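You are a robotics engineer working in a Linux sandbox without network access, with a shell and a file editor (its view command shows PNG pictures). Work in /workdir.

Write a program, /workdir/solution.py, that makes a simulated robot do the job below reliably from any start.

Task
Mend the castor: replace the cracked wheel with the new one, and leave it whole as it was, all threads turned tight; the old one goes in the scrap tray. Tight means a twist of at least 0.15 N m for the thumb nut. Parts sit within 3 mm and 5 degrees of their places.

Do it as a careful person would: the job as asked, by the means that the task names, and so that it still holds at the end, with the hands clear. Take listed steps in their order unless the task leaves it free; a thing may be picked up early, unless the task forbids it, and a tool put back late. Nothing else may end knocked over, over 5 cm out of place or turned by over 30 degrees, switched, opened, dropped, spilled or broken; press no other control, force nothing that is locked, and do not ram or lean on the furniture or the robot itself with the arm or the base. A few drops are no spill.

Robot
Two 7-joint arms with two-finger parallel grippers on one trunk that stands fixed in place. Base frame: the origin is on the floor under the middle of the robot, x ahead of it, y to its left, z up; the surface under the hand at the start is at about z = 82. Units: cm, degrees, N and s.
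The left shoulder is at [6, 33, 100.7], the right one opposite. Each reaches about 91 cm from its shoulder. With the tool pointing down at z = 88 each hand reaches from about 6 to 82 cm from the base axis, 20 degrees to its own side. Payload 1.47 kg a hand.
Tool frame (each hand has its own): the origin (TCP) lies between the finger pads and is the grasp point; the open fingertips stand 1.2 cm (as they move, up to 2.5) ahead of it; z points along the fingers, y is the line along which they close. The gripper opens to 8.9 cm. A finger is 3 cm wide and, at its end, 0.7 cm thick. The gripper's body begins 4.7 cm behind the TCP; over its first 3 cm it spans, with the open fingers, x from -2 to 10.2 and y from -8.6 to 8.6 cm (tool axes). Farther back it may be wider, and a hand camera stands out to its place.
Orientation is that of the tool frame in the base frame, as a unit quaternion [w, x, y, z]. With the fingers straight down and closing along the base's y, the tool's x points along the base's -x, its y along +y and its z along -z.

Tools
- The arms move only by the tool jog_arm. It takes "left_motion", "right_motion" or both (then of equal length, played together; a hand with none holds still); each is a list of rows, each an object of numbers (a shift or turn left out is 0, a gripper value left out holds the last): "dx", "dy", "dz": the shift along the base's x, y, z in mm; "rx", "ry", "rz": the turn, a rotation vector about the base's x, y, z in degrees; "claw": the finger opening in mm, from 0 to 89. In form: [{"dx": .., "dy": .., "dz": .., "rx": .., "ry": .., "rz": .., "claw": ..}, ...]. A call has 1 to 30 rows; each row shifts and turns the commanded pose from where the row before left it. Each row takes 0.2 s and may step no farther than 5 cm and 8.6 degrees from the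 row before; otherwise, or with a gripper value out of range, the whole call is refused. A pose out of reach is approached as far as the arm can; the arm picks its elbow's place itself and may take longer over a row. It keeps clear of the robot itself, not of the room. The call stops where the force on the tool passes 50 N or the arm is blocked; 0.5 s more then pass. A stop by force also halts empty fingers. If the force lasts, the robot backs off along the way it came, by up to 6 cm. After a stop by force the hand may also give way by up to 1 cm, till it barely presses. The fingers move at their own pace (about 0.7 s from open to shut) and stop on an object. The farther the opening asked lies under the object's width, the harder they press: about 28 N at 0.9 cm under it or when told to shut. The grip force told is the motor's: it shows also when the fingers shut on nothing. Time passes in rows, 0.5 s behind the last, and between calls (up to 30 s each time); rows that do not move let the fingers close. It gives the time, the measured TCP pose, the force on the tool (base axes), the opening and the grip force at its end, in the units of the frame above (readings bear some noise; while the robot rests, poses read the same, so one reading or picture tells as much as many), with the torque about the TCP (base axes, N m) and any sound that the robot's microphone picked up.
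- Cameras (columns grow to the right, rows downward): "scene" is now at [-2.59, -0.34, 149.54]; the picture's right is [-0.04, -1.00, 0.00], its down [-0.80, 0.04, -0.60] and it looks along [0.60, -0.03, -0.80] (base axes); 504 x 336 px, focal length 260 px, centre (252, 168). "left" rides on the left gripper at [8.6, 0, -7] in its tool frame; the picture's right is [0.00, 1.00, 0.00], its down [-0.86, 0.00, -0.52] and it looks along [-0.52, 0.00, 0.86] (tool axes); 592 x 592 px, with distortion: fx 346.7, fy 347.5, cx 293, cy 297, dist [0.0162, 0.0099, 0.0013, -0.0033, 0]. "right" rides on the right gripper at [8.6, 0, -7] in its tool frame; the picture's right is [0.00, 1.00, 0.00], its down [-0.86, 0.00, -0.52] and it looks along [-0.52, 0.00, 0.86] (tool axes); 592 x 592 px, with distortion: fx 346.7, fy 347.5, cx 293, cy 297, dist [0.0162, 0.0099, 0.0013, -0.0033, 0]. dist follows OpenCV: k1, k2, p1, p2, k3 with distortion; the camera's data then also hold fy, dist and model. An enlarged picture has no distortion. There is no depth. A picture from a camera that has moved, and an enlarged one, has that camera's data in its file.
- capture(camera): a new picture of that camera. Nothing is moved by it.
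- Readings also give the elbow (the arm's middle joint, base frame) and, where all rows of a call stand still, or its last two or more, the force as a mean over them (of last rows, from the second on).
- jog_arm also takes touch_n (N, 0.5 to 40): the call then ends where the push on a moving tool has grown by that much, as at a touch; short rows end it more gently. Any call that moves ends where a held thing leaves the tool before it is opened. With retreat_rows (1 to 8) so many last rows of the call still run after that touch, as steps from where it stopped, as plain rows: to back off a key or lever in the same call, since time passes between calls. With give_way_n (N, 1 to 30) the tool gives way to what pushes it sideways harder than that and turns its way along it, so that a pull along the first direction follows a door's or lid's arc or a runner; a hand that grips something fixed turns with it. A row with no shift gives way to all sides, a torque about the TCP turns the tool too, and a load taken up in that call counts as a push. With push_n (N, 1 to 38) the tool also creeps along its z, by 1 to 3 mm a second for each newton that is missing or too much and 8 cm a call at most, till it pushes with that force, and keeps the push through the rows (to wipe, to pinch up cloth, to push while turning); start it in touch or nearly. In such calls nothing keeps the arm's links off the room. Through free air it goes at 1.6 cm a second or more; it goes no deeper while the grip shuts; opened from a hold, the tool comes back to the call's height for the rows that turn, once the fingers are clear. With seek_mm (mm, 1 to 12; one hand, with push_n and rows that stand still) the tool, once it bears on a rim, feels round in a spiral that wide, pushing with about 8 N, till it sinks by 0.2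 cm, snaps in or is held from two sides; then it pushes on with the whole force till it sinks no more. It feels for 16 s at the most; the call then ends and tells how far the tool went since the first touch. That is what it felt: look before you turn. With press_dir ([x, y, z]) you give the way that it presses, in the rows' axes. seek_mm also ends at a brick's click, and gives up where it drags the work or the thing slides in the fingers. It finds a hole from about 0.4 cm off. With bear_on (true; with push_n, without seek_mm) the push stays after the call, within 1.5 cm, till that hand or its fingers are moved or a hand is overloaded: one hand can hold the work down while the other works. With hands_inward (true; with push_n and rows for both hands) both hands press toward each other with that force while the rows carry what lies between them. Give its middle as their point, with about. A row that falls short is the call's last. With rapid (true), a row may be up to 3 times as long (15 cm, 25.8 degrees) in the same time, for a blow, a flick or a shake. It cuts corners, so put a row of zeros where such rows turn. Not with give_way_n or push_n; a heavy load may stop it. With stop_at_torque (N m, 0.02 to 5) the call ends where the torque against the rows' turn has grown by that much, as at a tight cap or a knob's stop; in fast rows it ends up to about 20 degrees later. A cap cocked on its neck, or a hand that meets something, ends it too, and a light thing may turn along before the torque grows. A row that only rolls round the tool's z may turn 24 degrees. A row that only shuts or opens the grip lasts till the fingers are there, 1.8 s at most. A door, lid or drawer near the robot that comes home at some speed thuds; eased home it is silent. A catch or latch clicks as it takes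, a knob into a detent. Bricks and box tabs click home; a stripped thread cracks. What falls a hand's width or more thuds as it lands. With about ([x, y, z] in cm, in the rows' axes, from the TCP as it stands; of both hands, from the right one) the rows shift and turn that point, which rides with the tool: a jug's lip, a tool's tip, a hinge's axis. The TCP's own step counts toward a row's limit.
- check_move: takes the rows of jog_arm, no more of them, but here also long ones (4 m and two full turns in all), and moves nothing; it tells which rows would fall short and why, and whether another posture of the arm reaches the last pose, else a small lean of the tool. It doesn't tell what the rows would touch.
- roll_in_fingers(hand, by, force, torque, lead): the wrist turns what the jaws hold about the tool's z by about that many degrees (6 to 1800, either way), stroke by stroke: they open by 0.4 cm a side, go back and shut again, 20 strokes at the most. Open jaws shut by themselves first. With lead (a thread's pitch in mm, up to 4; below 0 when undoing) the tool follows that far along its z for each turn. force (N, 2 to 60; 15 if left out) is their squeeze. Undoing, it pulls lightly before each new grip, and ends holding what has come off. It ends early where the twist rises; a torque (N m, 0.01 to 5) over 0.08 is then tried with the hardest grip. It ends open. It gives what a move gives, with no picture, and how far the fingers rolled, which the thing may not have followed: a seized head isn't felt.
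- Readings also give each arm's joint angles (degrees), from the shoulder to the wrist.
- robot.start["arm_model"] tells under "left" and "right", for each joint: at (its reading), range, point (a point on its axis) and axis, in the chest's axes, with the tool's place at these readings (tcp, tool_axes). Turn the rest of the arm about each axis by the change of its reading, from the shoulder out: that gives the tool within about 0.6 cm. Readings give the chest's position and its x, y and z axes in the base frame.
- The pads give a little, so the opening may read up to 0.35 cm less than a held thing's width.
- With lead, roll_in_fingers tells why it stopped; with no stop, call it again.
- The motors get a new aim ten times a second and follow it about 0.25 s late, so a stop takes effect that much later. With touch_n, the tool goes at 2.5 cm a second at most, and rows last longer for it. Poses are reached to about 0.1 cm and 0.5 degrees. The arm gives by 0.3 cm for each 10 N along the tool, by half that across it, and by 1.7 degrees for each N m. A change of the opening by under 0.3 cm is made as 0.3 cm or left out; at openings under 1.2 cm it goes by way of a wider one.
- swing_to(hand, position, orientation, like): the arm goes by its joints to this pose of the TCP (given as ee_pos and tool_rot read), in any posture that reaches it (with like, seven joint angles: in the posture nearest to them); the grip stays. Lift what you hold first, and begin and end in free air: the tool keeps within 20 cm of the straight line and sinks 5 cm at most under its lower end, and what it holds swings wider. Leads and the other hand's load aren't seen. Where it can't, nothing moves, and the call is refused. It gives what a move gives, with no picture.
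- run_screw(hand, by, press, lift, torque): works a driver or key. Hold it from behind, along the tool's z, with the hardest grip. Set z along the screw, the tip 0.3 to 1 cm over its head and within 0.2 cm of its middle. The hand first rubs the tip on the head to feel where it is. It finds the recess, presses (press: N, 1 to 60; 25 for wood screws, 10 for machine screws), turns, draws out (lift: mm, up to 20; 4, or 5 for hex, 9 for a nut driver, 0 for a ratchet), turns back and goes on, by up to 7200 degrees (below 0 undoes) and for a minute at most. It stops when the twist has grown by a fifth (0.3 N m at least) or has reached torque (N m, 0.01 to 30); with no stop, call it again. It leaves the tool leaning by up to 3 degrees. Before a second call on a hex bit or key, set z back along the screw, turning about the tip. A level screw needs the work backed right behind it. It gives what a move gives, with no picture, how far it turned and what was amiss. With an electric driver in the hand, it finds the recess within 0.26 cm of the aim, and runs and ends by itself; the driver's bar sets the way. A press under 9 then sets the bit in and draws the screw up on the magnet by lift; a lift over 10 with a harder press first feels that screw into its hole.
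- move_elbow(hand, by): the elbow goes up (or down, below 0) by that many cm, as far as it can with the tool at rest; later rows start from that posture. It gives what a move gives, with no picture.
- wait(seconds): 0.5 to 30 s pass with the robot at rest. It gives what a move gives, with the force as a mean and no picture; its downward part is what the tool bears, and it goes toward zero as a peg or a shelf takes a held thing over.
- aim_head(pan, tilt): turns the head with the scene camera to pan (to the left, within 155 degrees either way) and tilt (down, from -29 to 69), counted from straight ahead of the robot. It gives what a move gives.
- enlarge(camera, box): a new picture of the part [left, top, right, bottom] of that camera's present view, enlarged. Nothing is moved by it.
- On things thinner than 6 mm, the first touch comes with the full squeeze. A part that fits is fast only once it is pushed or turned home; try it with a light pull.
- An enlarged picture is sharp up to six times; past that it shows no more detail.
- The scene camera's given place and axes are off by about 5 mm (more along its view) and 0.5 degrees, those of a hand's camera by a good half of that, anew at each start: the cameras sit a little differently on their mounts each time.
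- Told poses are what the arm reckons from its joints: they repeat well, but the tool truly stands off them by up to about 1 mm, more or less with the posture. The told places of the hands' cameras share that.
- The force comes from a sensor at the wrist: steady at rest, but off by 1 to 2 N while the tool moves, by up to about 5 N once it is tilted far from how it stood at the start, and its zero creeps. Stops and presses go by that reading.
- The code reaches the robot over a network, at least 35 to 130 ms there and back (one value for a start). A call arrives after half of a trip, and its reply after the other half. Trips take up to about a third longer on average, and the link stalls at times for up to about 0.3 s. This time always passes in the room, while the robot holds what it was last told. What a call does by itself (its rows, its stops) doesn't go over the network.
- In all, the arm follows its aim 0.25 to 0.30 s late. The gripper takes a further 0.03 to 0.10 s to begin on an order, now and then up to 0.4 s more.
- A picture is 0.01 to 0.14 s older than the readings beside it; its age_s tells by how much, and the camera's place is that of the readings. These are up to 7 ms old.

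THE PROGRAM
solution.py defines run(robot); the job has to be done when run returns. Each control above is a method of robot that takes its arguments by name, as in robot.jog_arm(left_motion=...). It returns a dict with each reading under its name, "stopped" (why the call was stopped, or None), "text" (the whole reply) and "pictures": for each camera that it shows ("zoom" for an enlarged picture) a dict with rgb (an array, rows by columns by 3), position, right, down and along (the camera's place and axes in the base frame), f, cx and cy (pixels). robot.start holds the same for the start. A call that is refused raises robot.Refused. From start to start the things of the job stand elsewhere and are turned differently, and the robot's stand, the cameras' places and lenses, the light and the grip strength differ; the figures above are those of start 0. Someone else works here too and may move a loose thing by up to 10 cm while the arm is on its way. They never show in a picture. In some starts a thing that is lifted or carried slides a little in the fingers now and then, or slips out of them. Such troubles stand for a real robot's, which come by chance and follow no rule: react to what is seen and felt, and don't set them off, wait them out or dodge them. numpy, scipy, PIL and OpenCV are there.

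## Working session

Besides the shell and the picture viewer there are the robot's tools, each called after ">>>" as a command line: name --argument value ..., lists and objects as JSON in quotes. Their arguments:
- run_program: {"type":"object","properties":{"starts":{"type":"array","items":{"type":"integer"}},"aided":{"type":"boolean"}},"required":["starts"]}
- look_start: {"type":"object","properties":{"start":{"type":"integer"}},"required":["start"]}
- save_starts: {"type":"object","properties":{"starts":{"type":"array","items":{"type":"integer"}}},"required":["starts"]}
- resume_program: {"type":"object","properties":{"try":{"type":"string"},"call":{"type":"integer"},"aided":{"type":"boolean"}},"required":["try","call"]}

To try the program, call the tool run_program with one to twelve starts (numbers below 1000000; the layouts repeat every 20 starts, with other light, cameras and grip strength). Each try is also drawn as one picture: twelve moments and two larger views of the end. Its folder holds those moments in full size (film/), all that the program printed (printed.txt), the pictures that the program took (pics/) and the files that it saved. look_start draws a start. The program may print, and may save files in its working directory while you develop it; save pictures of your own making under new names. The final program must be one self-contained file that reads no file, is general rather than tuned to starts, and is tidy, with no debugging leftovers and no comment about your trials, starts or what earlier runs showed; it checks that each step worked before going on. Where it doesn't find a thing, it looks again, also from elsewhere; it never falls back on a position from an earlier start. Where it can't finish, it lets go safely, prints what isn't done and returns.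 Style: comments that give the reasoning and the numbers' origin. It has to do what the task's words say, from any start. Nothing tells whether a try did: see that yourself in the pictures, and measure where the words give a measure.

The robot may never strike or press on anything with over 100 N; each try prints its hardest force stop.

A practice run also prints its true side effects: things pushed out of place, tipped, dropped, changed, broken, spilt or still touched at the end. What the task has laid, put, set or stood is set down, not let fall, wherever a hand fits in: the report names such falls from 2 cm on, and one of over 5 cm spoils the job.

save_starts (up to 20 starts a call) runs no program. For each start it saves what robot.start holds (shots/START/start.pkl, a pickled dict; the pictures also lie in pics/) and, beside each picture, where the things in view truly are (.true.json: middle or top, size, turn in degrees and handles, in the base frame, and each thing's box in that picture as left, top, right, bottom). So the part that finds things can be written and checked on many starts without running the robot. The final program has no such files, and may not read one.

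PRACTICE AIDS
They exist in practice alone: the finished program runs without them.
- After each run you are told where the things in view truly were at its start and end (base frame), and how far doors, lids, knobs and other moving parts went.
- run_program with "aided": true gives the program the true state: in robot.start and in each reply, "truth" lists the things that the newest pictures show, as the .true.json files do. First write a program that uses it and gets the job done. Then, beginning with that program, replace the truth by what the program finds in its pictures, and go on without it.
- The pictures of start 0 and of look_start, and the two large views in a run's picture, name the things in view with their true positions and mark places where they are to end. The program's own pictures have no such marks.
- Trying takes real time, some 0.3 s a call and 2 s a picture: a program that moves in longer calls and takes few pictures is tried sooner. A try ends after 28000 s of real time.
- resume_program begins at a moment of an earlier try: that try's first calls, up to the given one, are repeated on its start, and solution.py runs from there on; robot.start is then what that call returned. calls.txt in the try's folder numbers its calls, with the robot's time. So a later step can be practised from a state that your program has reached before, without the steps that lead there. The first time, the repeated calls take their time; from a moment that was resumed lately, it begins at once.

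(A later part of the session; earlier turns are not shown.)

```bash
        self.part = None
        width = min(width, WIDE_OPEN)
        if abs(width - self.width) > 0.2:
            self.jog([{"claw": 10 * width}])

    def grip(self, part, width):
        """Squeeze fully (0.9 cm under the width does), but no further, so that a loss shows."""
        self.part, self.held, self.empty_width = part, inv(self.pose) @ part.pose, width - 1.4
        self.held[1, 3] = 0
        self.jog([{"claw": 10 * self.empty_width}])

    def roll(self, by, torque):
        """Turn the nut between the fingers; returns why that ended."""
        self.reply = self.robot.roll_in_fingers(hand=self.side, by=by, torque=torque,
                                                lead=PITCH_MM if by > 0 else -PITCH_MM)
        return self.reply["stopped"] or ""

    def look(self, point, radius):
        """An enlarged view of what lies within the radius of a point."""
        x, y, z = apply(inv(self.pose @ self.camera @ self.camera_error), point)
        size, scale = len(self.lens["rgb"]), self.lens["f"] / max(z, 1)
        half = np.clip(1.1 * radius * scale, 60, size / 2)
        middle = np.clip([self.lens["cx"] + x * scale, self.lens["cy"] + y * scale], half, size - half)
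        box = np.r_[middle - half, middle + half].round().astype(int).tolist()
        picture = self.robot.enlarge(camera=self.side, box=box)["pictures"]["zoom"]
        view = View(picture, camera_pose(picture, self.bench_z) @ self.camera_error)
        for solid in finger_solids(self.width):
            view.paint(view.free, apply(self.pose, solid), 0, 0.05 if self.calibrated else 0.7)
        return view

    def measure_held(self, view):
        """See how the part sits: between the pads it can slide, and swing about their line."""
        places = apply(self.pose, origin(self.held) + grid(span(1.2, 0.2), [0], span(1.2, 0.2)))
        turns = [self.pose @ turn(y=swing) @ self.held for swing in span(36, 12)]
        pose = find(self.part, [view], turns, places, IN_HAND, self.pose, blur=0.1)
        if pose is None:
            raise Mishap(f"cannot see how the {self.part.name} sits in the fingers")
        self.part.pose, self.held = pose, inv(self.pose) @ pose
        view.paint(view.free, apply(pose, self.part.pieces[0].hull), 0, 0.15)

    def feel_bench(self, spot):
        """Touch the bench lightly with the fingertips, to learn its height."""
        self.open(2.8)
        self.travel(self.upright(spot + [0, 0, finger_length(self.width) + 2.5], 0))
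        if not self.move(shift(z=-6) @ self.pose, **GENTLE):
            raise Mishap("the bench is not where it should be")
        self.bench_z += self.pose[2, 3] - finger_length(self.width)
        self.rise()

    def calibrate(self, castor):
        """The camera sits some mm off its told place. Seen from three sides and two heights,
        the castor is in one place only if that error is allowed for."""
        self.open(WIDE_OPEN)
        views, seen_as = [], []
        for angle, height in ((0, 23), (90, TRAVEL_Z), (180, 23), (180, TRAVEL_Z), (0, TRAVEL_Z)):
            self.travel(self.upright(origin(castor.pose) + [0, 0, height], self.sign * angle))
            views.append(self.look(apply(castor.pose, np.array([1, 0, 3])), 9 if views else 18))
            pose = find_shifted(castor, views[-1:], castor.pose, 3 if seen_as else 12)
            if pose is None:
                raise Mishap("the castor is not where it was")
            castor.pose = pose
            seen_as.append(inv(views[-1].pose) @ pose)

        def castor_at(values):
            return castor.pose @ shift(*values[6:8]) @ turn(z=values[8])

        values = adjust(castor.pieces, views, lambda trial, view: inv(view.pose @ nudge(trial)) @ castor_at(trial),
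                        np.array([0.5, 0.5, 0.5, 0.5, 0.5, 0.5, 2, 2, 5]), (0.2, 0.2, 0.12, 0.08, 0.08), seen_as)
        for view in views:
            view.pose = view.pose @ nudge(values)
        if min(score(castor, [view], castor_at(values)) for view in views) < FOUND:
            raise Mishap("the views of the castor do not agree")
        self.camera_error, self.calibrated, castor.pose = nudge(values), True, castor_at(values)
E
cat > src/e_bench.py <<'E'


# ---------------------------------------------------------------------------
# The bench: where there is room, and how a part can be taken where it lies.
# ---------------------------------------------------------------------------

CELL = 0.2
CORNER = np.array([10, -60])
CELLS = CORNER + CELL * np.dstack(np.meshgrid(range(400), range(600)))     # 80 by 120 cm
HAND_BODY = grid(np.linspace(-10.2, 2, 6), span(4, 2), [4.7])              # its underside, with the camera


def disc(radius):
    size = 2 * int(round(radius / CELL)) + 1
    return cv2.getStructuringElement(cv2.MORPH_ELLIPSE, (size, size))


def read_plan(plan, points):
    return sample(plan, (points[None, :, :2] - CORNER) / CELL)[0]


class Bench:
    """A plan of the bench. Whatever the scene camera shows that is neither bare bench nor a
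    thing of the job counts as clutter; so does the floor beyond the edge."""

    def __init__(self, views, things):
        self.eye = origin(views[0].pose)
        bare = 0
        for view in views:
            known = view.colours["bench"].copy()
            for thing in things:
                view.paint(known, apply(thing.pose, np.vstack([piece.hull for piece in thing.pieces])), 1, 1.2)
            bare = np.maximum(bare, sample(known, view.pixels(np.dstack([CELLS, 0 * CELLS[..., 0]]))))
        self.bare = cv2.morphologyEx(np.float32(bare > 0.5), cv2.MORPH_CLOSE, disc(0.5))    # scratches

    def unseen(self, points):
        """Which points may lie in clutter: those that the scene camera did not see past."""
        rays = points - self.eye
        return read_plan(self.bare, self.eye - rays * self.eye[2] / rays[:, 2:]) < 0.5

    def free_spot(self, heights, near, radius, shunned):
        """A spot near a point, with room for that radius and, if it can be had, 2 cm more."""
        room = CELL * cv2.distanceTransform(np.uint8((self.bare > 0) & (heights == 0)), cv2.DIST_L2, 5)
        for spot in shunned:
            room = np.minimum(room, norm(CELLS - spot[:2], axis=2))
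        cost = norm(CELLS - near[:2], axis=2) + 3 * np.maximum(0, radius + 2 - room) + 30 * np.maximum(0, radius - room)
        return np.r_[CELLS.reshape(-1, 2)[cost.argmin()], 0]


def height_plan(things):
    """How high the things reach over each cell."""
    heights = np.zeros(CELLS.shape[:2], np.float32)
    solids = [apply(thing.pose, solid) for thing in things for solid in thing.solids()]
    for solid in sorted(solids, key=lambda solid: solid[:, 2].max()):
        polygon = cv2.convexHull(np.int32(((solid[:, :2] - CORNER) / CELL).round()))
        cv2.fillConvexPoly(heights, polygon, solid[:, 2].max())
    return heights


Grip = collections.namedtuple("Grip", "cost pose width opening plain")


def possible_grips(part, heights, bench):
    """Ways to take the part by its rim. A plain one is square, centred and deep, so that the part
    can go on the stud from it; the others are for a part that leans or lies in a tight place."""
    heights = cv2.dilate(heights, disc(0.2))
    for angle in range(0, 360, 90 if part.period else 10):
        across = (part.pose @ turn(z=angle))[:3, 1]
        width = np.ptp(apply(part.pose, part.pieces[0].hull) @ across)
        ahead = unit(np.cross(across, [0, 0, 1]))
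        square = shift(*origin(part.pose))
        square[:3, :3] = np.c_[ahead, across, np.cross(ahead, across)]
        for pitch, aside, shallow, narrow in itertools.product((0, 20, 45), (0, -1, 1), (0, 1), (0, 1)):
            depth = 0.1 if shallow else 0.36 * part.height      # of the fingertips under the part's middle
            pose = square @ turn(y=pitch) @ shift(aside, 0, finger_length(width) - depth)
            # Put down at over 60 degrees, the nut would stay on its side.
            if abs(across[2]) > 0.6 or tilt(inv(pose) @ part.pose) > 50:
                continue
            opening = width + (0.7 if narrow else 1.7)
            points = apply(pose, np.vstack(finger_solids(width) + finger_solids(opening) + [HAND_BODY]))
            overlap = max(0.0, (read_plan(heights, points) - points[:, 2]).max())
            oddness = pitch / 45 + abs(aside) + shallow + round(abs(width - part.width)) + 4 * abs(across[2])
            cost = 10 * overlap + 6 * bench.unseen(points).mean() + oddness + 0.4 * narrow
            yield Grip(cost, pose, width, opening, oddness < 0.4 and tilt(part.pose) < 6)
E
cat > src/f_job.py <<'E'


# ---------------------------------------------------------------------------
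# The job.
# ---------------------------------------------------------------------------

ATTEMPTS = 10       # per step
SEATED = 0.2        # the task allows 0.3 cm
TIGHT = 0.24        # N m: well over the 0.15 asked for, and under the 0.35 at which the pads slip


class Repair:
    def __init__(self, robot):
        self.robot = robot
        self.hands = [Hand(robot, "right"), Hand(robot, "left")]
        self.hand = self.hands[0]       # the one at work; the other is parked
        self.old, self.new = make_wheel("cracked wheel", "beige"), make_wheel("new wheel", "orange")
        self.plate, self.nut, self.tray = make_plate(), make_nut(), Tray()
        self.castor = Castor([self.old, self.plate, self.nut])
        self.bench = None
        self.failed_grips, self.failed_spots = [], []

    # Knowing where things are

    def survey(self):
        """Find the castor, the tray and the new wheel with the scene camera, to a cm or two."""
        for hand in self.hands:
            hand.park()
        things, views = (self.castor, self.tray, self.new), []
        for head_tilt, pan in itertools.product((55, 45, 65), (0, 35, -35)):
            self.robot.aim_head(pan=pan, tilt=head_tilt)
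            picture = self.robot.enlarge(camera="scene", box=[126, 84, 378, 252])["pictures"]["zoom"]
            views.append(View(picture, camera_pose(picture, BENCH_Z)))
            for thing in things:
                if thing.pose is None:
                    thing.pose = find_shifted(thing, views[-1:], shift(50, 0, -thing.lowest(np.eye(4))), 50)
            missing = [thing.name for thing in things if thing.pose is None]
            if not missing and len(views) >= 3:
                self.bench = Bench(views, things)
                self.hand = min(self.hands, key=lambda hand: max(apart(hand.shoulder, thing.pose) for thing in things))
                return
        raise Stuck("cannot find the " + " or the ".join(missing))

    def heights(self, without=None):
        loose = [part for part in (self.old, self.new, self.plate, self.nut)
                 if part not in self.castor.parts and part is not without]
        return height_plan([self.castor, self.tray] + loose)

    def free_spot(self, part=None):
        """Before the castor both hands can get at a part. The open fingers take 2 cm round it."""
        return self.bench.free_spot(self.heights(part), origin(self.castor.pose) - [6, 0, 0],
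                                    (part.radius if part else 1) + 2, self.failed_spots)

    def use(self, hand):
        if hand is not self.hand:
            self.hand.park()
            self.hand = hand
        if not hand.calibrated:
            hand.feel_bench(self.free_spot())
            hand.calibrate(self.castor)
        return hand

    def hover(self, pose, height=TRAVEL_Z, angle=None):
        """Bring an open hand over the pose, by default facing as the castor does."""
        hand = self.use(min(self.hands, key=lambda hand: max(REACH, apart(hand.shoulder, pose)) + 0.1 * (hand is not self.hand)))
        wanted = heading(self.castor.pose) if angle is None else hand.sign * angle
        hand.travel(hand.upright(np.r_[pose[:2, 3], height], wanted))
        hand.open(WIDE_OPEN)

    def glance(self, thing):
        """Look closely where the thing was. If it is gone from there, look as far as someone may
        have moved it (10 cm), and closely again. Returns the view that shows it, or None."""
        for reach in (1.2, 12, 1.2, 12, 1.2):
            view = self.hand.look(thing.middle(), thing.radius + reach)
            pose = find_shifted(thing, [view], thing.pose, reach)
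            if pose is not None:
                thing.pose = pose
                if reach < 12:
                    return view
            elif reach == 12:
                break
        return None

    def follow(self, thing):
        """Bring the castor's or the tray's pose up to date, from higher up if need be."""
        for height in (TRAVEL_Z, 25):
            self.hover(thing.pose, height)
            if self.glance(thing):
                return
        thing.pose = None
        self.survey()
        raise Mishap(f"the {thing.name} is not where it was")

    def on_stud(self, part):
        return apart(part.pose @ inv(part.seat), self.castor.pose) < 0.5

    def gap(self, part):
        """How far a part on the stud is over its seat."""
        return part.pose[2, 3] - part.seat[2, 3]

    def see(self, part):
        """Update the part's pose from where the hand is; tells whether the part was seen."""
        if not self.on_stud(part):
            return self.glance(part) is not None
        view = self.glance(self.castor)
        seat = self.castor.pose @ part.seat
        places = origin(seat) + grid([0], [0], np.arange(0, STUD_TOP - part.lowest(seat) + 0.1, 0.1))
        pose = view and find(part, [view], [seat], places, ON_STUD, blur=0.05)
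        if pose is not None:
            part.pose = pose
        return pose is not None

    def locate(self, part):
        if not part.astray:
            self.hover(part.pose)
            if self.see(part):
                return
        self.follow(self.castor)
        last = part.pose
        around = [shift(*at) for at in grid(last[0, 3] + span(40, 20), last[1, 3] + span(60, 20), [0])]
        for centre in [last] + sorted(around, key=lambda centre: apart(centre, last)):
            if centre[0, 3] > 18 and min(apart(hand.shoulder, centre) for hand in self.hands) < REACH:
                pose = self.look_round(part, centre, 14, 20)
                pose = pose if pose is None else self.look_round(part, pose, 1.5, TRAVEL_Z)
                if pose is not None:
                    pose = pose @ turn(x=180 * (pose[2, 2] < 0))
                    part.pose, part.astray = levelled(pose) if tilt(pose) < 3 else pose, False
                    return
        raise Stuck(f"cannot find the {part.name}")

    def look_round(self, part, centre, reach, height):
        """One view leaves height and lean in doubt, so look from three sides."""
        views = []
        for angle in (240, 120, 0):
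            self.hover(centre, height, angle)
            views.append(self.hand.look(origin(centre), part.radius + reach))
        return find_fallen(part, views, centre, reach)

    # Taking, carrying and putting down

    def approach(self, part, goal):
        """Put the open fingers round the part, with the hand and grip that best get it to the goal."""
        def arrives(hand, grip):
            there = goal @ inv(part.pose) @ grip.pose if part.period else hand.upright(origin(goal), 0)
            return hand.reaches(there)

        def cost(choice):
            hand, grip = choice
            failures = sum(norm(grip.pose - pose) < 0.8 for pose in self.failed_grips)
            return (grip.cost + abs(wrap(heading(grip.pose) - heading(self.castor.pose))) / 120
                    + (hand is not self.hand) + 3 * (not arrives(hand, grip)) + failures)

        choices = [(hand, grip) for grip in possible_grips(part, self.heights(part), self.bench)
                   for hand in self.hands if hand.reaches(grip.pose)]
        if not choices:
            raise Stuck(f"the {part.name} is out of reach")
        hand, grip = min(choices, key=cost)
        planned_for = part.pose
        self.failed_grips.append(grip.pose)
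        self.use(hand).open(grip.opening)
        hand.travel(grip.pose @ shift(z=4))
        part.astray = not self.see(part)
        change = part.pose @ inv(planned_for)
        if part.astray or apart(part.pose, planned_for) > 0.6 or norm(turn_vector(change)) > 10:
            raise Mishap(f"the {part.name} has moved")
        part.astray = True
        hand.go(change @ grip.pose @ shift(z=3), change @ grip.pose, **CAREFUL)
        part.astray = False
        return grip._replace(plain=grip.plain and arrives(hand, grip))

    def pick(self, part, goal):
        """Take the part; tells whether it is held so that it can go straight to the goal."""
        on_stud = self.on_stud(part)
        grip = self.unscrew() if part is self.nut and on_stud else self.approach(part, goal)
        self.hand.grip(part, grip.width)
        if on_stud:
            # The housing is not fixed: a part that jams must not lift it.
            self.hand.go(shift(z=STUD_TOP + 0.7 - part.lowest(part.pose)) @ self.hand.pose, **BRISK)
        self.failed_grips.clear()
        return grip.plain

    def carry(self, goal):
        """Take the held part to over the goal (a pose of the hand), passing low over what lies between."""
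        hand, part = self.hand, self.hand.part
        heights = cv2.dilate(self.heights(part), disc(2.0))
        hull = part.pieces[0].hull[::4]
        load = np.vstack([apply(hand.held, np.vstack([hull, hull / 2]))] + finger_solids(hand.width))
        way = []
        for pose in hand.path([goal], 1.5):
            points = apply(pose, load)
            lift = (read_plan(heights, points) - points[:, 2]).max() + 1.2
            if self.bench.unseen(points + [0, 0, lift]).mean() > 0.03:
                lift = max(lift, TRAVEL_Z - pose[2, 3])
            way.append(shift(z=lift) @ pose)
        hand.go(*way, step=2.0)

    def hand_pose_for(self, spot):
        """The upright pose of the hand in which the held part rests on that spot."""
        hand = self.hand
        pose = hand.upright(0, heading(self.castor.pose) - (heading(hand.held) if hand.part.period else 0))
        held = pose @ hand.held
        return placed(pose, spot - np.r_[held[:2, 3], hand.part.lowest(held)])

    def set_down(self, spot):
        """From over the spot, lower the part until it bears, and only then let go."""
        hand, part = self.hand, self.hand.part
        pose = self.hand_pose_for(spot)
        hand.go(shift(z=1.2) @ pose, **CAREFUL)
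        if not hand.move(shift(z=-1) @ pose, **GENTLE):
            raise Mishap(f"nothing bears the {part.name}")
        hand.open(hand.width + 1.6)
        part.astray = tilt(part.pose) > 10 or abs(part.lowest(part.pose) - spot[2]) > 0.5
        part.pose = placed(levelled(part.pose), np.r_[part.pose[:2, 3], spot[2] + part.height / 2])

    def lay_aside(self):
        spot = self.free_spot(self.hand.part)
        self.failed_spots.append(spot)
        self.carry(self.hand_pose_for(spot))
        self.set_down(spot)
        self.failed_spots.clear()

    def slide_on(self, part):
        """Line the held part up with the stud, both seen in one picture, and lower it as far as it goes."""
        hand, castor = self.hand, self.castor
        bottom = part.lowest(part.seat)
        rest = STUD_TOP - LEAD_IN - bottom if part is self.nut else 0.0
        clear = STUD_TOP + 0.8 - bottom

        def hand_at(gap):
            seat = shift(z=gap) @ castor.pose @ part.seat
            if not part.period:
                seat = hand.upright(origin(seat), heading(castor.pose)) @ turn(z=heading(hand.held))
            return seat @ inv(hand.held)

        self.carry(hand_at(clear))
        for _ in range(4):
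            view = hand.look(castor.middle() + [0, 0, 2], castor.radius)
            hand.measure_held(view)
            pose = find_shifted(castor, [view], castor.pose, 1.2)
            if pose is None:
                raise Mishap("the castor is not where it was")
            castor.pose = pose
            if tilt(hand.held) > 8:
                raise Mishap(f"the {part.name} sits askew in the fingers")
            hand.go(hand_at(clear), step=0.5)
            hand.move(hand_at(clear - 0.1), hand_at(rest - 0.3), **GENTLE)
            if self.gap(part) > rest + 0.15:
                hand.jog([{}] * 5, push_n=8, seek_mm=3)
            if self.gap(part) < rest + 0.15:
                hand.open(hand.width + 1.6)
                return
            hand.go(shift(z=clear - self.gap(part)) @ hand.pose, **BRISK)
        raise Mishap(f"the {part.name} does not go on")

    # The thread

    def unscrew(self):
        """Undo the nut until it comes off in the fingers, seeing each time that it has risen."""
        while True:
            grip = self.approach(self.nut, self.castor.pose)
            held, before = inv(self.hand.pose) @ self.nut.pose, self.gap(self.nut)
            if "come off" in self.hand.roll(-1080, 0.6):
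                self.nut.pose = self.hand.pose @ held
                return grip
            self.locate(self.nut)
            if not self.on_stud(self.nut) or self.gap(self.nut) < before + 0.05:
                raise Mishap("the thumb nut has not risen")
            self.failed_grips.clear()

    def screw_down(self):
        """Run the nut down until the twist is there, seeing each time that it has sunk."""
        while True:
            self.approach(self.nut, self.castor.pose)
            before = self.gap(self.nut)
            tight = "torque asked for" in self.hand.roll(1080, TIGHT)
            self.locate(self.nut)
            if tight and self.seated(self.nut):
                return
            if not self.on_stud(self.nut) or self.gap(self.nut) > before - 0.05:
                raise Mishap("the thumb nut does not run down")
            self.failed_grips.clear()

    # The steps. Each looks first, and tells whether it saw its work done; if not, it does it.

    def seated(self, part):
        miss = inv(self.castor.pose @ part.seat) @ part.pose
        return norm(origin(miss)) < SEATED and (norm(turn_vector(miss)) if part.period else tilt(miss)) < 4

    def uncover(self, part):
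        """From now on the topmost part is a thing of its own."""
        if part in self.castor.parts:
            self.use(self.hand)
            self.castor.mount(self.castor.parts[:-1])
            part.pose = self.castor.pose @ part.seat

    def take_off(self, part):
        self.uncover(part)
        self.locate(part)
        if apart(part.pose, self.castor.pose) > 5 + part.radius and part.lowest(part.pose) < 0.3 and tilt(part.pose) < 3:
            return True
        self.pick(part, part.pose)
        self.lay_aside()
        return False

    def scrap(self, part):
        self.uncover(part)
        self.follow(self.tray)
        self.locate(part)
        if self.tray.contains(part):
            return True
        self.pick(part, self.tray.pose)
        if apart(self.hand.shoulder, self.tray.pose) > REACH:
            self.lay_aside()
            return False
        for _ in range(3):
            spot = origin(self.tray.pose) + [0, 0, TRAY_FLOOR]
            self.carry(self.hand_pose_for(spot))
            self.hand.measure_held(self.hand.look(origin(part.pose), part.radius + 1.5))
            if self.glance(self.tray) and apart(self.tray.pose, shift(*spot)) < 0.5:
                self.set_down(spot)
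                return False
        raise Mishap("the scrap tray is not where it was")

    def fit(self, part):
        self.locate(part)
        if self.seated(part):
            self.castor.mount(self.castor.parts + [part])
            return True
        self.put_on(part)
        return False

    def put_on(self, part):
        if self.pick(part, self.castor.pose @ part.seat):
            self.slide_on(part)
        else:
            self.lay_aside()

    def fasten(self, nut):
        self.locate(nut)
        if self.on_stud(nut) and len(self.failed_grips) < 2:
            self.screw_down()
            return True
        self.put_on(nut)
        return False

    def let_go(self):
        """Leave the hand empty and clear, without letting anything fall."""
        for _ in range(3):
            if self.hand.part:
                with contextlib.suppress(Mishap):
                    self.lay_aside()
        if self.hand.part:
            self.hand.part.astray = True
            with contextlib.suppress(Mishap):
                self.hand.move(shift(z=-self.hand.pose[2, 3]) @ self.hand.pose, **CAREFUL)
            self.hand.open(self.hand.width + 1.6)
        self.hand.rise()

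    def see_through(self, step, part):
        for _ in range(ATTEMPTS):
            try:
                if step(part):
                    return
            except Mishap as mishap:
                print(f"Trying again: {mishap}.")
                self.let_go()
        raise Stuck("too many attempts went wrong")


def run(robot):
    repair = Repair(robot)
    to_do = [("take the thumb nut off", repair.take_off, repair.nut),
             ("take the cover plate off", repair.take_off, repair.plate),
             ("put the cracked wheel in the scrap tray", repair.scrap, repair.old),
             ("fit the new wheel", repair.fit, repair.new),
             ("put the cover plate back", repair.fit, repair.plate),
             ("screw the thumb nut on tight", repair.fasten, repair.nut)]
    try:
        repair.survey()
        while to_do:
            repair.see_through(*to_do[0][1:])
            print(f"Done: {to_do.pop(0)[0]}.")
    except (Stuck, robot.Refused) as reason:
        print(f"Stopped: {reason}. Not done: {'; '.join(step[0] for step in to_do)}.")
        repair.let_go()
    repair.hand.park()
E
python3 - <<'E'
def sub(f,a,b):
    s=open(f).read(); assert s.count(a)==1,(f,a,s.count(a)); open(f,'w').write(s.replace(a,b))
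f='/workdir/src/b_models.py'
s=open(f).read(); s=s[:s.index('def make_tray')]+'''class Tray(Thing):
    def __init__(self):
        piece = Piece(slab(-5.5, 5.5, 5.5, 0, 2.5, 0.75, 0.09),
                      red=on_top(grid([-4.2, 0, 4.2], [-4.2, 0, 4.2], [1.5])))
        super().__init__("scrap tray", [piece], 7.5, 90)

    def solids(self):
        wall = grid([5.2, 5.5], [-5.5, 5.5], [2.5])
        return [grid([-5.5, 5.5], [-5.5, 5.5], [TRAY_FLOOR])] + [apply(turn(z=90 * side), wall) for side in range(4)]

    def contains(self, part):
        points = apply(inv(self.pose) @ part.pose, part.pieces[0].hull)
        return abs(points[:, :2]).max() < 5.4 and points[:, 2].min() < TRAY_FLOOR + 0.4
'''
open(f,'w').write(s)
sub(f,'''    def lowest(self, pose):''','''    def solids(self):
        return [piece.hull for piece in self.pieces]

    def middle(self):
        points = np.vstack([piece.hull for piece in self.pieces])
        return apply(self.pose, (points.min(axis=0) + points.max(axis=0)) / 2)

    def lowest(self, pose):''')
sub('/workdir/src/a_geom.py','import itertools\n','import collections\nimport contextlib\nimport itertools\n')
sub('/workdir/src/c_vision.py','''FREE = np.array([1, 1, 1, 20, 20, 20])
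''','''FREE = np.array([1, 1, 1, 20, 20, 20])
ON_STUD = np.array([0.01, 0.01, 1, 1, 1, 3])
IN_HAND = np.array([1, 0.1, 1, 2, 20, 2])
''')
E
cat > devwrap.py <<'E'


# ======================= dev logging (not part of the final program) =======================
import time as _time, pickle as _pickle, traceback as _tb
_S = dict(truth=None, n=0, t=0, pics=0, robot=None, job=None)
def _ps(p): return None if p is None else f'{np.round(origin(p),2).tolist()} h{heading(p):.1f} t{tilt(p):.1f}'
_NAMES = {'castor':'castor housing','cover plate':'black cover plate','new wheel':'wheel'}
def _true(name):
    t=_S['truth']
    if t is None: return None
    if isinstance(t,dict): t=t['things']
    for x in t:
        if x['name']==_NAMES.get(name,name): return x
class _Spy:
    def __init__(s,r): s._r=r; s.start=r.start; s.Refused=r.Refused
    def __getattr__(s,name):
        f=getattr(s._r,name)
        def call(**k):
            r=f(**k); _S['n']+=1
            if 'time' in r: _S['t']=r['time']
            if name=='enlarge': _S['truth']=r.get('truth'); _S['pics']+=1
            h=k.get('hand') or ('left' if 'left_motion' in k else 'right' if 'right_motion' in k else None)
            if h:
                o={a:b for a,b in k.items() if not a.endswith('motion') and a!='hand'}
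                q=r[h+'_tool_rot']; P=np.eye(4); P[:3,:3]=Rotation.from_quat(np.roll(q,-1)).as_matrix(); P=P@turn(y=180)
                print(f"  #{_S['n']} t{r['time']:.0f} {name[:4]} {h[0]} n{len(k.get(h+'_motion',[]))} {o or ''} {r[h+'_ee_pos']} h{heading(P):.1f} t{tilt(P):.1f} j7 {r[h+'_joint angles'][6]} w{r[h+'_grip_width']} g{r[h+'_grip_force']} F{r[h+'_ft_force']}",(r['stopped'] or '')[:110], r.get('sound') or r.get('sounds') or '')
                if name.startswith('roll') or 'seek_mm' in k: print('      ',{a:b for a,b in r.items() if not a.startswith(('left','right','chest','head','text','truth','pictures','time'))})
            return r
        return call
_View_init=View.__init__
def _vi(s,picture,pose): _View_init(s,picture,pose); s.rgb=picture['rgb']; s.n=_S['n']; s.pic={k:picture[k] for k in ('f','cx','cy')}; s.truth=_S['truth']
View.__init__=_vi
_find=find
_LOG=[]
def find(thing,views,turns,places,leeway,*a,**k):
    t0=_time.process_time(); p=_find(thing,views,turns,places,leeway,*a,**k)
    x=_true(thing.name); e=''
    if x is not None:
        c=np.array(x['centre'])-[0,0,82]
        if p is None: e=f"TRUE {c.round(2).tolist()} tilt {x.get('tilt')}"
        else:
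            m=apply(p,np.array([1.,0,3.4])) if thing.name=='castor' else apply(p,np.array([0,0,1.25])) if thing.name=='scrap tray' else origin(p)
            e=f"ERR {(m-c).round(2).tolist()} dyaw {wrap(heading(p)-x['yaw']-90) if thing.period else 0:.1f} truetilt {x.get('tilt')}"
    kind={id(LEVEL):'level',id(FREE):'free',id(ON_STUD):'stud',id(IN_HAND):'hand'}.get(id(leeway))
    print(f"  find {thing.name} [{kind}] v{[v.n for v in views]} n{len(places)}: {_ps(p)} s{0 if p is None else score(thing,views,p):.2f} {_time.process_time()-t0:.1f}s {e}")
    _LOG.append(dict(name=thing.name,kind=kind,parts=[q.name for q in getattr(thing,'parts',[])],pose=p,prior=thing.pose,true=x,turns=turns if len(turns)<40 else None,places=places if len(places)<400 else None,a=a,k=k,
        views=[dict(n=v.n,pose=v.pose,pic=v.pic,free=cv2.imencode('.png',np.uint8(v.free))[1]) for v in views]))
    return p
_cal=Hand.calibrate
def _c(s,castor):
    _cal(s,castor); x=_true('castor')
    print('  CAL',s.side,'bench',round(s.bench_z,3),origin(s.camera_error).round(2),turn_vector(s.camera_error).round(2),_ps(castor.pose),x and (x['centre'],x['yaw']))
Hand.calibrate=_c
_B=Bench.__init__
def _b(s,views,things):
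    _B(s,views,things); cv2.imwrite('plan.png',np.uint8(np.dstack([s.bare*200,height_plan(things)*35,s.bare*0])).transpose(1,0,2)[::-1,::-1])
Bench.__init__=_b
def _trace(cls,name):
    f=getattr(cls,name)
    def g(s,*a,**k):
        if cls is Repair: _S['job']=s
        print(f"> {name} {[x.name for x in a if hasattr(x,'name')]}"); r=f(s,*a,**k)
        if name=='approach': print('  GRIP',round(r.cost,2),_ps(r.pose),round(r.opening,1),r.plain)
        if name=='measure_held': print('  HELD',origin(s.held).round(2),turn_vector(s.held@turn(z=-heading(s.held))).round(1),round(heading(s.held),1))
        if name=='grip': print('  held',origin(s.held).round(2))
        return r
    setattr(cls,name,g)
for _n in 'survey locate approach pick carry set_down slide_on unscrew screw_down let_go look_round'.split(): _trace(Repair,_n)
for _n in 'measure_held grip'.split(): _trace(Hand,_n)
_run=run
def run(robot):
    t0=_time.process_time()
    try: _run(_Spy(robot))
    except Exception: print(_tb.format_exc())
    _pickle.dump(_LOG,open('finds.pkl','wb'))
    print('END robot time',_S['t'],'calls',_S['n'],'pics',_S['pics'],'cpu',round(_time.process_time()-t0))
E
cat > src/_doc.txt <<'E'
"""Mend the castor: replace its cracked wheel with the new one.

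The castor lies on its side, with wheel, cover plate and thumb nut stacked on an upright stud.
The nut and the plate come off and are laid aside, the cracked wheel goes in the scrap tray,
and the new wheel, the plate and the nut go on. The scene camera finds things roughly; a hand
camera, calibrated on the castor, fits their outlines to a few tenths of a millimetre. Each
step is repeated until a fresh look shows it done, which also covers a part that someone has
moved or that has slipped out of the fingers.
"""

E
cat > build.sh <<'E'
#!/bin/bash
# build.sh            -> final program;  build.sh dev [extra.py] -> with logging
cd /workdir
cat src/_doc.txt src/*.py > solution.py
if [ "$1" = dev ]; then cat devwrap.py $2 >> solution.py; fi
python3 -m py_compile solution.py && wc -l solution.py
E
chmod +x build.sh; ./build.sh dev
```

```text
1296 solution.py
```

>>> run_program --starts '[0]' --aided true

```text
start 0: the program ran to its end; ended at 356 s after 106 calls; force stops 0; side effects: none; picture: runs/014_start0/film.png
truly, at the start (base frame, cm): wheel middle [52.7, -17.7, 83.1], turned -7.0 degrees; black cover plate middle [49.7, 2.0, 87.3], turned -90.0 degrees; thumb nut middle [48.0, 2.0, 88.5], turned -90.0 degrees; cracked wheel middle [48.0, 2.0, 85.8], turned -90.0 degrees; scrap top [48.0, 20.0, 82.4], turned -90.0 degrees; scrap tray middle [48.0, 20.0, 83.2], turned -90.0 degrees; castor housing middle [49.0, 2.0, 85.4], turned -90.0 degrees; pen pot middle [63.0, 6.0, 86.9], turned 90.0 degrees; sponge middle [63.0, -10.0, 83.6]; silver binder clip arm middle [63.9, -22.3, 83.4], turned to -0.0 degrees (shut 0.0, open 30.0); black binder clip arm middle [62.1, -29.7, 83.4], turned to -0.0 degrees (shut 0.0, open 30.0);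 silver binder clip middle [64.0, -23.1, 82.7], turned -170.0 degrees; black binder clip middle [61.3, -30.0, 82.7], turned 110.0 degrees; sharpener crank middle [73.0, 27.6, 93.2], turned to 0.0 degrees (shut 0.0, open 360.0)
truly, at the end (base frame, cm): wheel middle [52.7, -17.7, 83.1], turned -7.0 degrees; black cover plate middle [49.7, 2.0, 87.3], turned -90.0 degrees; thumb nut middle [38.0, 2.0, 82.7], turned -59.0 degrees; cracked wheel middle [48.0, 2.0, 85.8], turned -90.0 degrees; scrap top [48.0, 20.0, 82.4], turned -90.0 degrees; scrap tray middle [48.0, 20.0, 83.2], turned -90.0 degrees
truly, parts that move: silver binder clip arm turns from 0 (shut) to 30 (open) degrees: -0 at the start, -0 to -0 on the way, -0 at the end; black binder clip arm turns from 0 (shut) to 30 (open) degrees: -0 at the start, -0 to -0 on the way, -0 at the end; sharpener crank turns from 0 (shut) to 360 (open) degrees: 0 at the start, 0 to 0 on the way, 0 at the end
 g27.8 F[-0.9, -0.5, 0.4] stopped in row 15 (right hand): the force on the tool changed by as much as was asked; the commanded pose now  
  #72 t306 jog_ r n1  [37.99, 1.99, 84.69] h0.2 t0.1 j7 -121.2 w4.4 g0.0 F[-0.9, -0.5, 0.1]  
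> locate ['thumb nut']
  #73 t309 jog_ r n9  [37.96, 2.01, 97.04] h-0.3 t0.2 j7 -131.4 w4.4 g0.1 F[-0.6, -0.5, -0.3]  
  #74 t310 jog_ r n1  [37.97, 2.01, 96.95] h0.3 t0.2 j7 -131.8 w4.4 g0.1 F[-0.7, -0.3, 0.1]  
  #75 t311 jog_ r n1  [37.97, 2.01, 96.95] h0.2 t0.2 j7 -131.8 w8.88 g0.1 F[-0.7, -0.2, 0.2]  
  find thumb nut [level] v[76] n81: [37.99, 2.04, 0.75] h-9.8 t0.0 s0.99 0.1s ERR [-0.01, 0.04, 0.05] dyaw 0.0 truetilt 0
Done: take the thumb nut off.
> locate ['cover plate']
  #77 t313 jog_ r n4  [49.84, 2.08, 97.07] h0.2 t0.4 j7 -130.1 w8.88 g0.0 F[-0.9, -0.4, -0.2]  
  find castor [level] v[78] n25: None s0.00 0.1s TRUE [49.0, 2.0, 3.4] tilt 0
  find castor [level] v[79] n691: None s0.00 0.3s TRUE [49.0, 2.0, 3.4] tilt 0
  #80 t315 jog_ r n1  [48.07, 2.04, 96.94] h0.1 t0.2 j7 -129.9 w8.88 g0.1 F[-0.6, -1.0, -0.1]  
  find castor [level] v[81] n25: None s0.00 0.1s TRUE [49.0, 2.0, 3.4] tilt 0
  find castor [level] v[82] n777: None s0.00 0.3s TRUE [49.0, 2.0, 3.4] tilt 0
  #83 t317 jog_ r n4  [48.01, 2.14, 106.99] h0.2 t0.1 j7 -131.3 w8.88 g0.1 F[-0.6, -0.5, -0.1]  
  find castor [level] v[84] n25: None s0.00 0.1s TRUE [49.0, 2.0, 3.4] tilt 0
  find castor [level] v[85] n690: None s0.00 0.3s TRUE [49.0, 2.0, 3.4] tilt 0
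> survey []
  #86 t322 jog_ r n17  [26.1, -41.08, 111.79] h-0.2 t0.1 j7 -166.2 w8.88 g0.1 F[-0.8, 0.0, -0.2]  
  #87 t323 jog_ l n1  [26.01, 40.99, 112.08] h0.1 t0.3 j7 -151.7 w8.88 g0.1 F[-0.5, -0.1, 0.6]  
  find castor [level] v[89] n5855: None s0.00 2.5s 
  find castor [level] v[91] n6975: None s0.00 2.9s 
  find castor [level] v[93] n2609: None s0.00 1.5s 
  find castor [level] v[95] n7200: None s0.00 2.4s 
  find castor [level] v[97] n6737: None s0.00 2.8s 
  find castor [level] v[99] n3152: None s0.00 1.0s 
  find castor [level] v[101] n3086: None s0.00 1.6s 
  find castor [level] v[103] n4397: None s0.00 2.0s 
  find castor [level] v[105] n2066: None s0.00 1.0s 
Stopped: cannot find the castor. Not done: take the cover plate off; put the cracked wheel in the scrap tray; fit the new wheel; put the cover plate back; screw the thumb nut on tight.
> let_go []
  #106 t356 jog_ r n1  [26.04, -40.95, 112.06] h-0.2 t0.2 j7 -165.0 w8.88 g0.1 F[-0.9, -0.4, -0.1]  
END robot time 356.2 calls 106 pics 34 cpu 34
```

```bash
cd /workdir && head -105 runs/014_start0/printed.txt | cut -c1-210; ls runs/014_start0/pics | grep png | tr '\n' ' '; wc -l src/*.py
```

```text
> survey []
  #1 t3 jog_ r n10  [25.96, -41.06, 112.07] h-0.0 t0.3 j7 -159.0 w8.88 g0.0 F[0.2, 0.0, -0.1]  
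  #2 t5 jog_ l n10  [26.01, 41.05, 111.93] h0.0 t0.3 j7 -151.8 w8.88 g0.0 F[-0.3, -0.4, -0.2]  
  find castor [level] v[4] n5818: [47.64, 2.3, -0.0] h0.7 t0.0 s0.90 4.6s 
  find scrap tray [level] v[4] n812: [47.66, 20.28, -0.0] h2.0 t0.0 s0.80 0.1s ERR [-0.34, 0.28, 0.05] dyaw 2.0 truetilt 0
  find new wheel [level] v[4] n249: [52.47, -17.32, 1.09] h0.7 t0.0 s0.72 0.0s ERR [-0.23, 0.38, -0.01] dyaw 0.0 truetilt 0
  #9 t16 jog_ r n1  [25.98, -41.01, 112.04] h0.0 t0.1 j7 -158.9 w2.8 g0.1 F[0.1, -0.1, 0.1]  
  #10 t20 jog_ r n16  [38.21, 1.26, 96.95] h-0.1 t0.0 j7 -133.2 w2.8 g0.1 F[0.2, -0.1, 0.4]  
  #11 t24 jog_ r n20 {'touch_n': 6} [38.16, 1.22, 87.01] h-0.1 t0.1 j7 -135.0 w2.8 g0.1 F[-0.1, -0.1, 0.1]  
  #12 t30 jog_ r n30 {'touch_n': 3} [38.23, 1.21, 84.49] h-0.1 t0.1 j7 -135.9 w2.8 g0.1 F[0.0, -0.1, 0.0] stopped in row 27 (right hand): the force on the tool changed by as much as was asked; the commanded pos
  #13 t32 jog_ r n9  [38.17, 1.17, 97.0] h-0.1 t0.1 j7 -133.2 w2.8 g0.1 F[0.0, 0.1, -0.2]  
  #14 t34 jog_ r n1  [38.21, 1.21, 97.0] h-0.1 t0.1 j7 -133.3 w8.85 g0.0 F[0.0, 0.0, 0.0]  
  #15 t35 jog_ r n5  [47.65, 2.3, 104.95] h-0.0 t0.2 j7 -142.1 w8.85 g0.1 F[0.2, 0.2, -0.4]  
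  find castor [level] v[16] n728: [47.93, 1.76, 0.0] h0.3 t0.0 s0.69 0.8s ERR [-0.07, -0.23, 0.0] dyaw 0.3 truetilt 0
  #17 t39 jog_ r n13  [47.94, 1.84, 96.93] h-89.8 t0.4 j7 -55.3 w8.85 g0.1 F[0.1, -0.1, 0.1]  
  find castor [level] v[18] n120: [47.77, 2.11, 0.0] h0.0 t0.0 s0.52 0.4s ERR [-0.23, 0.11, 0.0] dyaw 0.0 truetilt 0
  #19 t43 jog_ r n13  [47.78, 2.11, 105.06] h-179.9 t0.3 j7 34.0 w8.85 g0.2 F[0.2, 0.0, 0.0]  
  find castor [level] v[20] n121: [48.27, 2.39, 0.0] h-0.5 t0.0 s0.62 0.4s ERR [0.27, 0.38, 0.0] dyaw -0.5 truetilt 0
  #21 t45 jog_ r n3  [48.33, 2.31, 96.93] h180.0 t0.2 j7 32.1 w8.85 g0.0 F[0.0, -0.5, 0.1]  
  find castor [level] v[22] n121: None s0.00 0.3s TRUE [49.0, 2.0, 3.4] tilt 0
Trying again: the castor is not where it was.
> let_go []
  #23 t46 jog_ r n1  [48.29, 2.34, 96.94] h-180.0 t0.3 j7 32.1 w2.85 g0.1 F[0.0, 0.0, 0.0]  
  #24 t52 jog_ r n25  [38.75, 2.28, 96.94] h0.1 t0.2 j7 -133.4 w2.85 g0.0 F[0.0, -0.1, 0.0]  
  #25 t56 jog_ r n20 {'touch_n': 6} [38.74, 2.54, 87.0] h0.0 t0.1 j7 -135.7 w2.85 g0.0 F[-0.1, -0.2, 0.1]  
  #26 t62 jog_ r n30 {'touch_n': 3} [38.75, 2.55, 84.51] h0.0 t0.1 j7 -136.6 w2.85 g0.0 F[0.0, -0.4, 0.5] stopped in row 28 (right hand): the force on the tool changed by as much as was asked; the commanded pos
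  #27 t65 jog_ r n9  [38.76, 2.52, 97.0] h-0.0 t0.3 j7 -133.2 w2.85 g0.0 F[0.2, 0.0, -0.3]  
  #28 t66 jog_ r n1  [38.77, 2.52, 97.0] h-0.2 t0.3 j7 -133.0 w8.88 g0.1 F[0.2, 0.0, -0.2]  
  #29 t68 jog_ r n5  [48.27, 2.36, 104.94] h-0.2 t0.4 j7 -143.3 w8.88 g0.1 F[0.2, 0.2, 0.0]  
  find castor [level] v[30] n744: [47.92, 1.77, 0.0] h0.2 t0.0 s0.77 0.8s ERR [-0.08, -0.23, 0.0] dyaw 0.2 truetilt 0
  #31 t72 jog_ r n12  [47.86, 1.8, 97.11] h-89.7 t0.3 j7 -56.8 w8.88 g0.2 F[-0.1, 0.0, 0.2]  
  find castor [level] v[32] n120: [47.75, 2.15, 0.0] h0.3 t0.0 s0.58 0.4s ERR [-0.25, 0.15, 0.0] dyaw 0.3 truetilt 0
  #33 t75 jog_ r n13  [47.78, 2.2, 105.01] h179.9 t0.3 j7 32.4 w8.88 g0.1 F[0.0, -0.1, -0.3]  
  find castor [level] v[34] n121: [48.27, 2.38, 0.0] h-0.1 t0.0 s0.69 0.4s ERR [0.27, 0.37, 0.0] dyaw -0.1 truetilt 0
  #35 t77 jog_ r n3  [48.27, 2.3, 96.94] h-180.0 t0.4 j7 30.6 w8.88 g0.1 F[-0.3, -0.1, 0.6]  
  find castor [level] v[36] n121: [48.29, 2.39, 0.0] h0.2 t0.0 s0.53 0.4s ERR [0.29, 0.4, 0.0] dyaw 0.2 truetilt 0
  #37 t83 jog_ r n25  [48.22, 2.35, 96.93] h0.1 t0.5 j7 -144.5 w8.88 g0.0 F[-0.1, -0.1, 0.1]  
  find castor [level] v[38] n121: [47.87, 1.69, 0.0] h0.3 t0.0 s0.53 0.4s ERR [-0.13, -0.3, 0.0] dyaw 0.3 truetilt 0
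  CAL right bench 81.984 [0.34 0.06 0.43] [-0.05 -0.13 -0.01] [48.07, 2.07, 0.0] h0.1 t0.0 ([49.0, 2.0, 85.4], -90.0)
> locate ['thumb nut']
  #39 t84 jog_ r n1  [48.12, 2.06, 97.06] h0.0 t0.3 j7 -144.0 w8.88 g0.0 F[0.0, 0.2, 0.2]  
  find castor [level] v[40] n25: [48.07, 2.06, 0.0] h0.1 t0.0 s0.83 0.3s ERR [0.07, 0.07, 0.0] dyaw 0.1 truetilt 0
  find thumb nut [stud] v[40] n12: [48.06, 2.06, 6.45] h0.1 t0.5 s0.98 0.0s ERR [0.06, 0.06, -0.05] dyaw 0.0 truetilt 0
> pick ['thumb nut']
> unscrew []
> approach ['thumb nut']
  #41 t86 jog_ r n1  [48.12, 2.06, 97.04] h0.0 t0.3 j7 -144.0 w4.47 g0.1 F[0.0, 0.0, 0.1]  
  #42 t87 jog_ r n1  [47.98, 2.11, 96.94] h-0.0 t0.3 j7 -143.9 w4.47 g0.1 F[-0.2, -0.2, 0.0]  
  #43 t89 jog_ r n6 {'touch_n': 6} [48.1, 2.04, 94.44] h-0.0 t0.3 j7 -144.3 w4.47 g0.0 F[-0.2, 0.1, 0.2]  
  find castor [level] v[44] n25: [48.08, 2.08, 0.0] h0.0 t0.0 s0.84 0.3s ERR [0.08, 0.08, 0.0] dyaw 0.0 truetilt 0
  find thumb nut [stud] v[44] n12: [48.08, 2.07, 6.46] h0.1 t0.6 s0.98 0.0s ERR [0.08, 0.07, -0.04] dyaw 0.0 truetilt 0
  #45 t94 jog_ r n17 {'touch_n': 4} [48.04, 2.07, 90.44] h0.3 t0.2 j7 -145.3 w4.47 g0.0 F[-0.2, 0.0, 0.0]  
  GRIP 0.28 [48.06, 2.06, 8.44] h0.1 t0.0 4.5 True
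  #46 t167 roll r n0 {'by': -1080, 'torque': 0.6, 'lead': -1.25} [47.97, 2.05, 90.83] h10.0 t0.8 j7 -143.3 w4.2 g0.1 F[-0.2, -0.1, 0.3]  
       {'stopped': None, 'fingers rolled': -910.0, 'strokes': 6}
> locate ['thumb nut']
  #47 t169 jog_ r n5  [47.82, 2.09, 96.98] h10.0 t0.8 j7 -144.7 w4.2 g0.1 F[-0.4, 0.0, 0.0]  
  #48 t170 jog_ r n2  [48.12, 1.97, 96.92] h-0.2 t0.2 j7 -135.2 w4.2 g0.0 F[-0.2, -0.1, 0.4]  
  #49 t171 jog_ r n1  [48.14, 1.97, 96.99] h-0.2 t0.2 j7 -135.2 w8.88 g0.1 F[-0.1, -0.1, 0.2]  
  find castor [level] v[50] n25: [48.06, 2.07, 0.0] h0.1 t0.0 s0.84 0.4s ERR [0.06, 0.08, 0.0] dyaw 0.1 truetilt 0
  find thumb nut [stud] v[50] n12: [48.06, 2.07, 6.76] h0.1 t0.5 s0.99 0.0s ERR [0.06, 0.07, -0.04] dyaw 0.0 truetilt 0
> approach ['thumb nut']
  #51 t173 jog_ r n1  [48.14, 1.97, 96.99] h-0.2 t0.2 j7 -135.2 w4.47 g0.1 F[-0.1, -0.2, 0.2]  
  #52 t174 jog_ r n1  [48.07, 2.12, 96.99] h0.3 t0.4 j7 -135.9 w4.47 g0.2 F[-0.2, -0.2, 0.2]  
  #53 t176 jog_ r n5 {'touch_n': 6} [48.02, 2.05, 94.72] h0.3 t0.5 j7 -135.3 w4.47 g0.1 F[-0.3, -0.1, 0.3]  
  find castor [level] v[54] n25: [48.07, 2.1, 0.0] h0.0 t0.0 s0.87 0.3s ERR [0.07, 0.1, 0.0] dyaw 0.0 truetilt 0
  find thumb nut [stud] v[54] n12: [48.07, 2.1, 6.77] h0.1 t0.6 s0.98 0.0s ERR [0.07, 0.1, -0.03] dyaw 0.0 truetilt 0
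  #55 t180 jog_ r n16 {'touch_n': 4} [48.1, 2.08, 90.73] h-0.2 t0.2 j7 -133.8 w4.47 g0.0 F[-0.1, -0.3, 0.5]  
  GRIP 0.36 [48.06, 2.06, 8.75] h0.1 t0.2 4.5 True
  #56 t253 roll r n0 {'by': -1080, 'torque': 0.6, 'lead': -1.25} [48.03, 2.08, 91.12] h49.5 t0.9 j7 -175.8 w4.15 g0.1 F[-0.6, -0.3, 0.3]  
       {'stopped': None, 'fingers rolled': -950.0, 'strokes': 6}
> locate ['thumb nut']
  #57 t254 jog_ r n4  [47.96, 2.06, 97.03] h49.5 t0.9 j7 -175.3 w4.15 g0.1 F[-0.2, -0.4, 0.1]  
  #58 t256 jog_ r n7  [48.07, 2.14, 96.92] h0.3 t0.3 j7 -128.9 w4.15 g0.1 F[-0.7, -0.3, 0.1]  
  #59 t257 jog_ r n1  [48.08, 2.15, 96.93] h0.3 t0.3 j7 -128.9 w8.88 g0.0 F[-0.6, -0.2, 0.2]  
  find castor [level] v[60] n25: [48.07, 2.08, 0.0] h0.1 t0.0 s0.84 0.4s ERR [0.07, 0.08, 0.0] dyaw 0.1 truetilt 0
  find thumb nut [stud] v[60] n12: [48.07, 2.07, 7.11] h0.1 t0.6 s0.99 0.0s ERR [0.07, 0.07, 0.01] dyaw 0.0 truetilt 0
> approach ['thumb nut']
  #61 t260 jog_ r n1  [48.08, 2.15, 96.93] h0.3 t0.3 j7 -128.9 w4.53 g0.1 F[-0.6, -0.2, 0.1]  
  #62 t261 jog_ r n2  [48.05, 2.03, 97.0] h10.0 t0.2 j7 -138.5 w4.53 g0.2 F[-0.4, -0.3, 0.1]  
  #63 t262 jog_ r n4 {'touch_n': 6} [48.08, 1.99, 95.09] h10.0 t0.2 j7 -137.9 w4.53 g0.0 F[-0.5, -0.1, 0.1]  
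  find castor [level] v[64] n25: [48.07, 2.08, 0.0] h0.1 t0.0 s0.85 0.4s ERR [0.07, 0.08, 0.0] dyaw 0.1 truetilt 0
  find thumb nut [stud] v[64] n12: [48.07, 2.08, 7.11] h0.1 t0.6 s0.99 0.0s ERR [0.07, 0.08, 0.01] dyaw 0.0 truetilt 0
  #65 t266 jog_ r n17 {'touch_n': 4} [48.05, 2.16, 91.02] h10.0 t0.2 j7 -136.1 w4.53 g0.0 F[-0.7, -0.3, 0.0]  
  GRIP 0.32 [48.07, 2.07, 9.1] h10.1 t0.1 4.5 True
  #66 t297 roll r n0 {'by': -1080, 'torque': 0.6, 'lead': -1.25} [48.05, 2.04, 91.67] h50.2 t0.1 j7 -175.1 w2.8 g27.6 F[-0.9, -0.5, -0.8] it has come off its thread and is still held 
       {'stopped': 'it has come off its thread and is still held', 'fingers rolled': -400.0, 'strokes': 3}
> grip ['thumb nut']
  #67 t298 jog_ r n1  [48.05, 2.04, 91.66] h50.2 t0.1 j7 -175.1 w2.8 g28.2 F[-0.8, -0.5, -0.8]  
  held [ 0.    0.   -1.92]
  #68 t298 jog_ r n2 {'touch_n': 6} [48.04, 2.04, 92.19] h50.2 t0.1 j7 -175.3 w2.8 g27.9 F[-0.8, -0.3, -0.6]  
> carry []
  #69 t301 jog_ r n11  [38.01, 2.01, 85.89] h0.1 t0.1 j7 -122.4 w2.8 g27.5 F[-0.9, -0.6, -0.8]  
> set_down []
  #70 t302 jog_ r n1 {'touch_n': 4} [38.02, 2.04, 85.9] h0.2 t0.1 j7 -122.5 w2.8 g27.2 F[-0.9, -0.5, -0.5]  
  #71 t306 jog_ r n23 {'touch_n': 3} [37.99, 1.99, 84.69] h0.2 t0.1 j7 -121.2 w2.8 g27.8 F[-0.9, -0.5, 0.4] stopped in row 15 (right hand): the force on the tool changed by as much as was asked; the commanded p
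  #72 t306 jog_ r n1  [37.99, 1.99, 84.69] h0.2 t0.1 j7 -121.2 w4.4 g0.0 F[-0.9, -0.5, 0.1]  
> locate ['thumb nut']
  #73 t309 jog_ r n9  [37.96, 2.01, 97.04] h-0.3 t0.2 j7 -131.4 w4.4 g0.1 F[-0.6, -0.5, -0.3]  
  #74 t310 jog_ r n1  [37.97, 2.01, 96.95] h0.3 t0.2 j7 -131.8 w4.4 g0.1 F[-0.7, -0.3, 0.1]  
  #75 t311 jog_ r n1  [37.97, 2.01, 96.95] h0.2 t0.2 j7 -131.8 w8.88 g0.1 F[-0.7, -0.2, 0.2]  
  find thumb nut [level] v[76] n81: [37.99, 2.04, 0.75] h-9.8 t0.0 s0.99 0.1s ERR [-0.01, 0.04, 0.05] dyaw 0.0 truetilt 0
Done: take the thumb nut off.
> locate ['cover plate']
  #77 t313 jog_ r n4  [49.84, 2.08, 97.07] h0.2 t0.4 j7 -130.1 w8.88 g0.0 F[-0.9, -0.4, -0.2]  
000_left.png 000_right.png 000_scene.png 005_zoom.png 008_zoom.png 010_zoom.png 021_zoom.png 023_zoom.png 026_zoom.png 028_zoom.png 039_zoom.png 041_zoom.png 044_zoom.png 046_zoom.png 049_zoom.png 051_zoom.png 056_zoom.png 063_zoom.png 067_zoom.png 075_zoom.png 079_zoom.png 093_zoom.png 096_zoom.png 097_zoom.png 099_zoom.png 100_zoom.png 102_zoom.png 103_zoom.png 107_zoom.png 109_zoom.png 112_zoom.png 114_zoom.png 116_zoom.png 118_zoom.png 120_zoom.png 122_zoom.png 125_zoom.png   120 src/a_geom.py
  136 src/b_models.py
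  273 src/c_vision.py
  211 src/d_hand.py
   84 src/e_bench.py
  386 src/f_job.py
 1210 total
```

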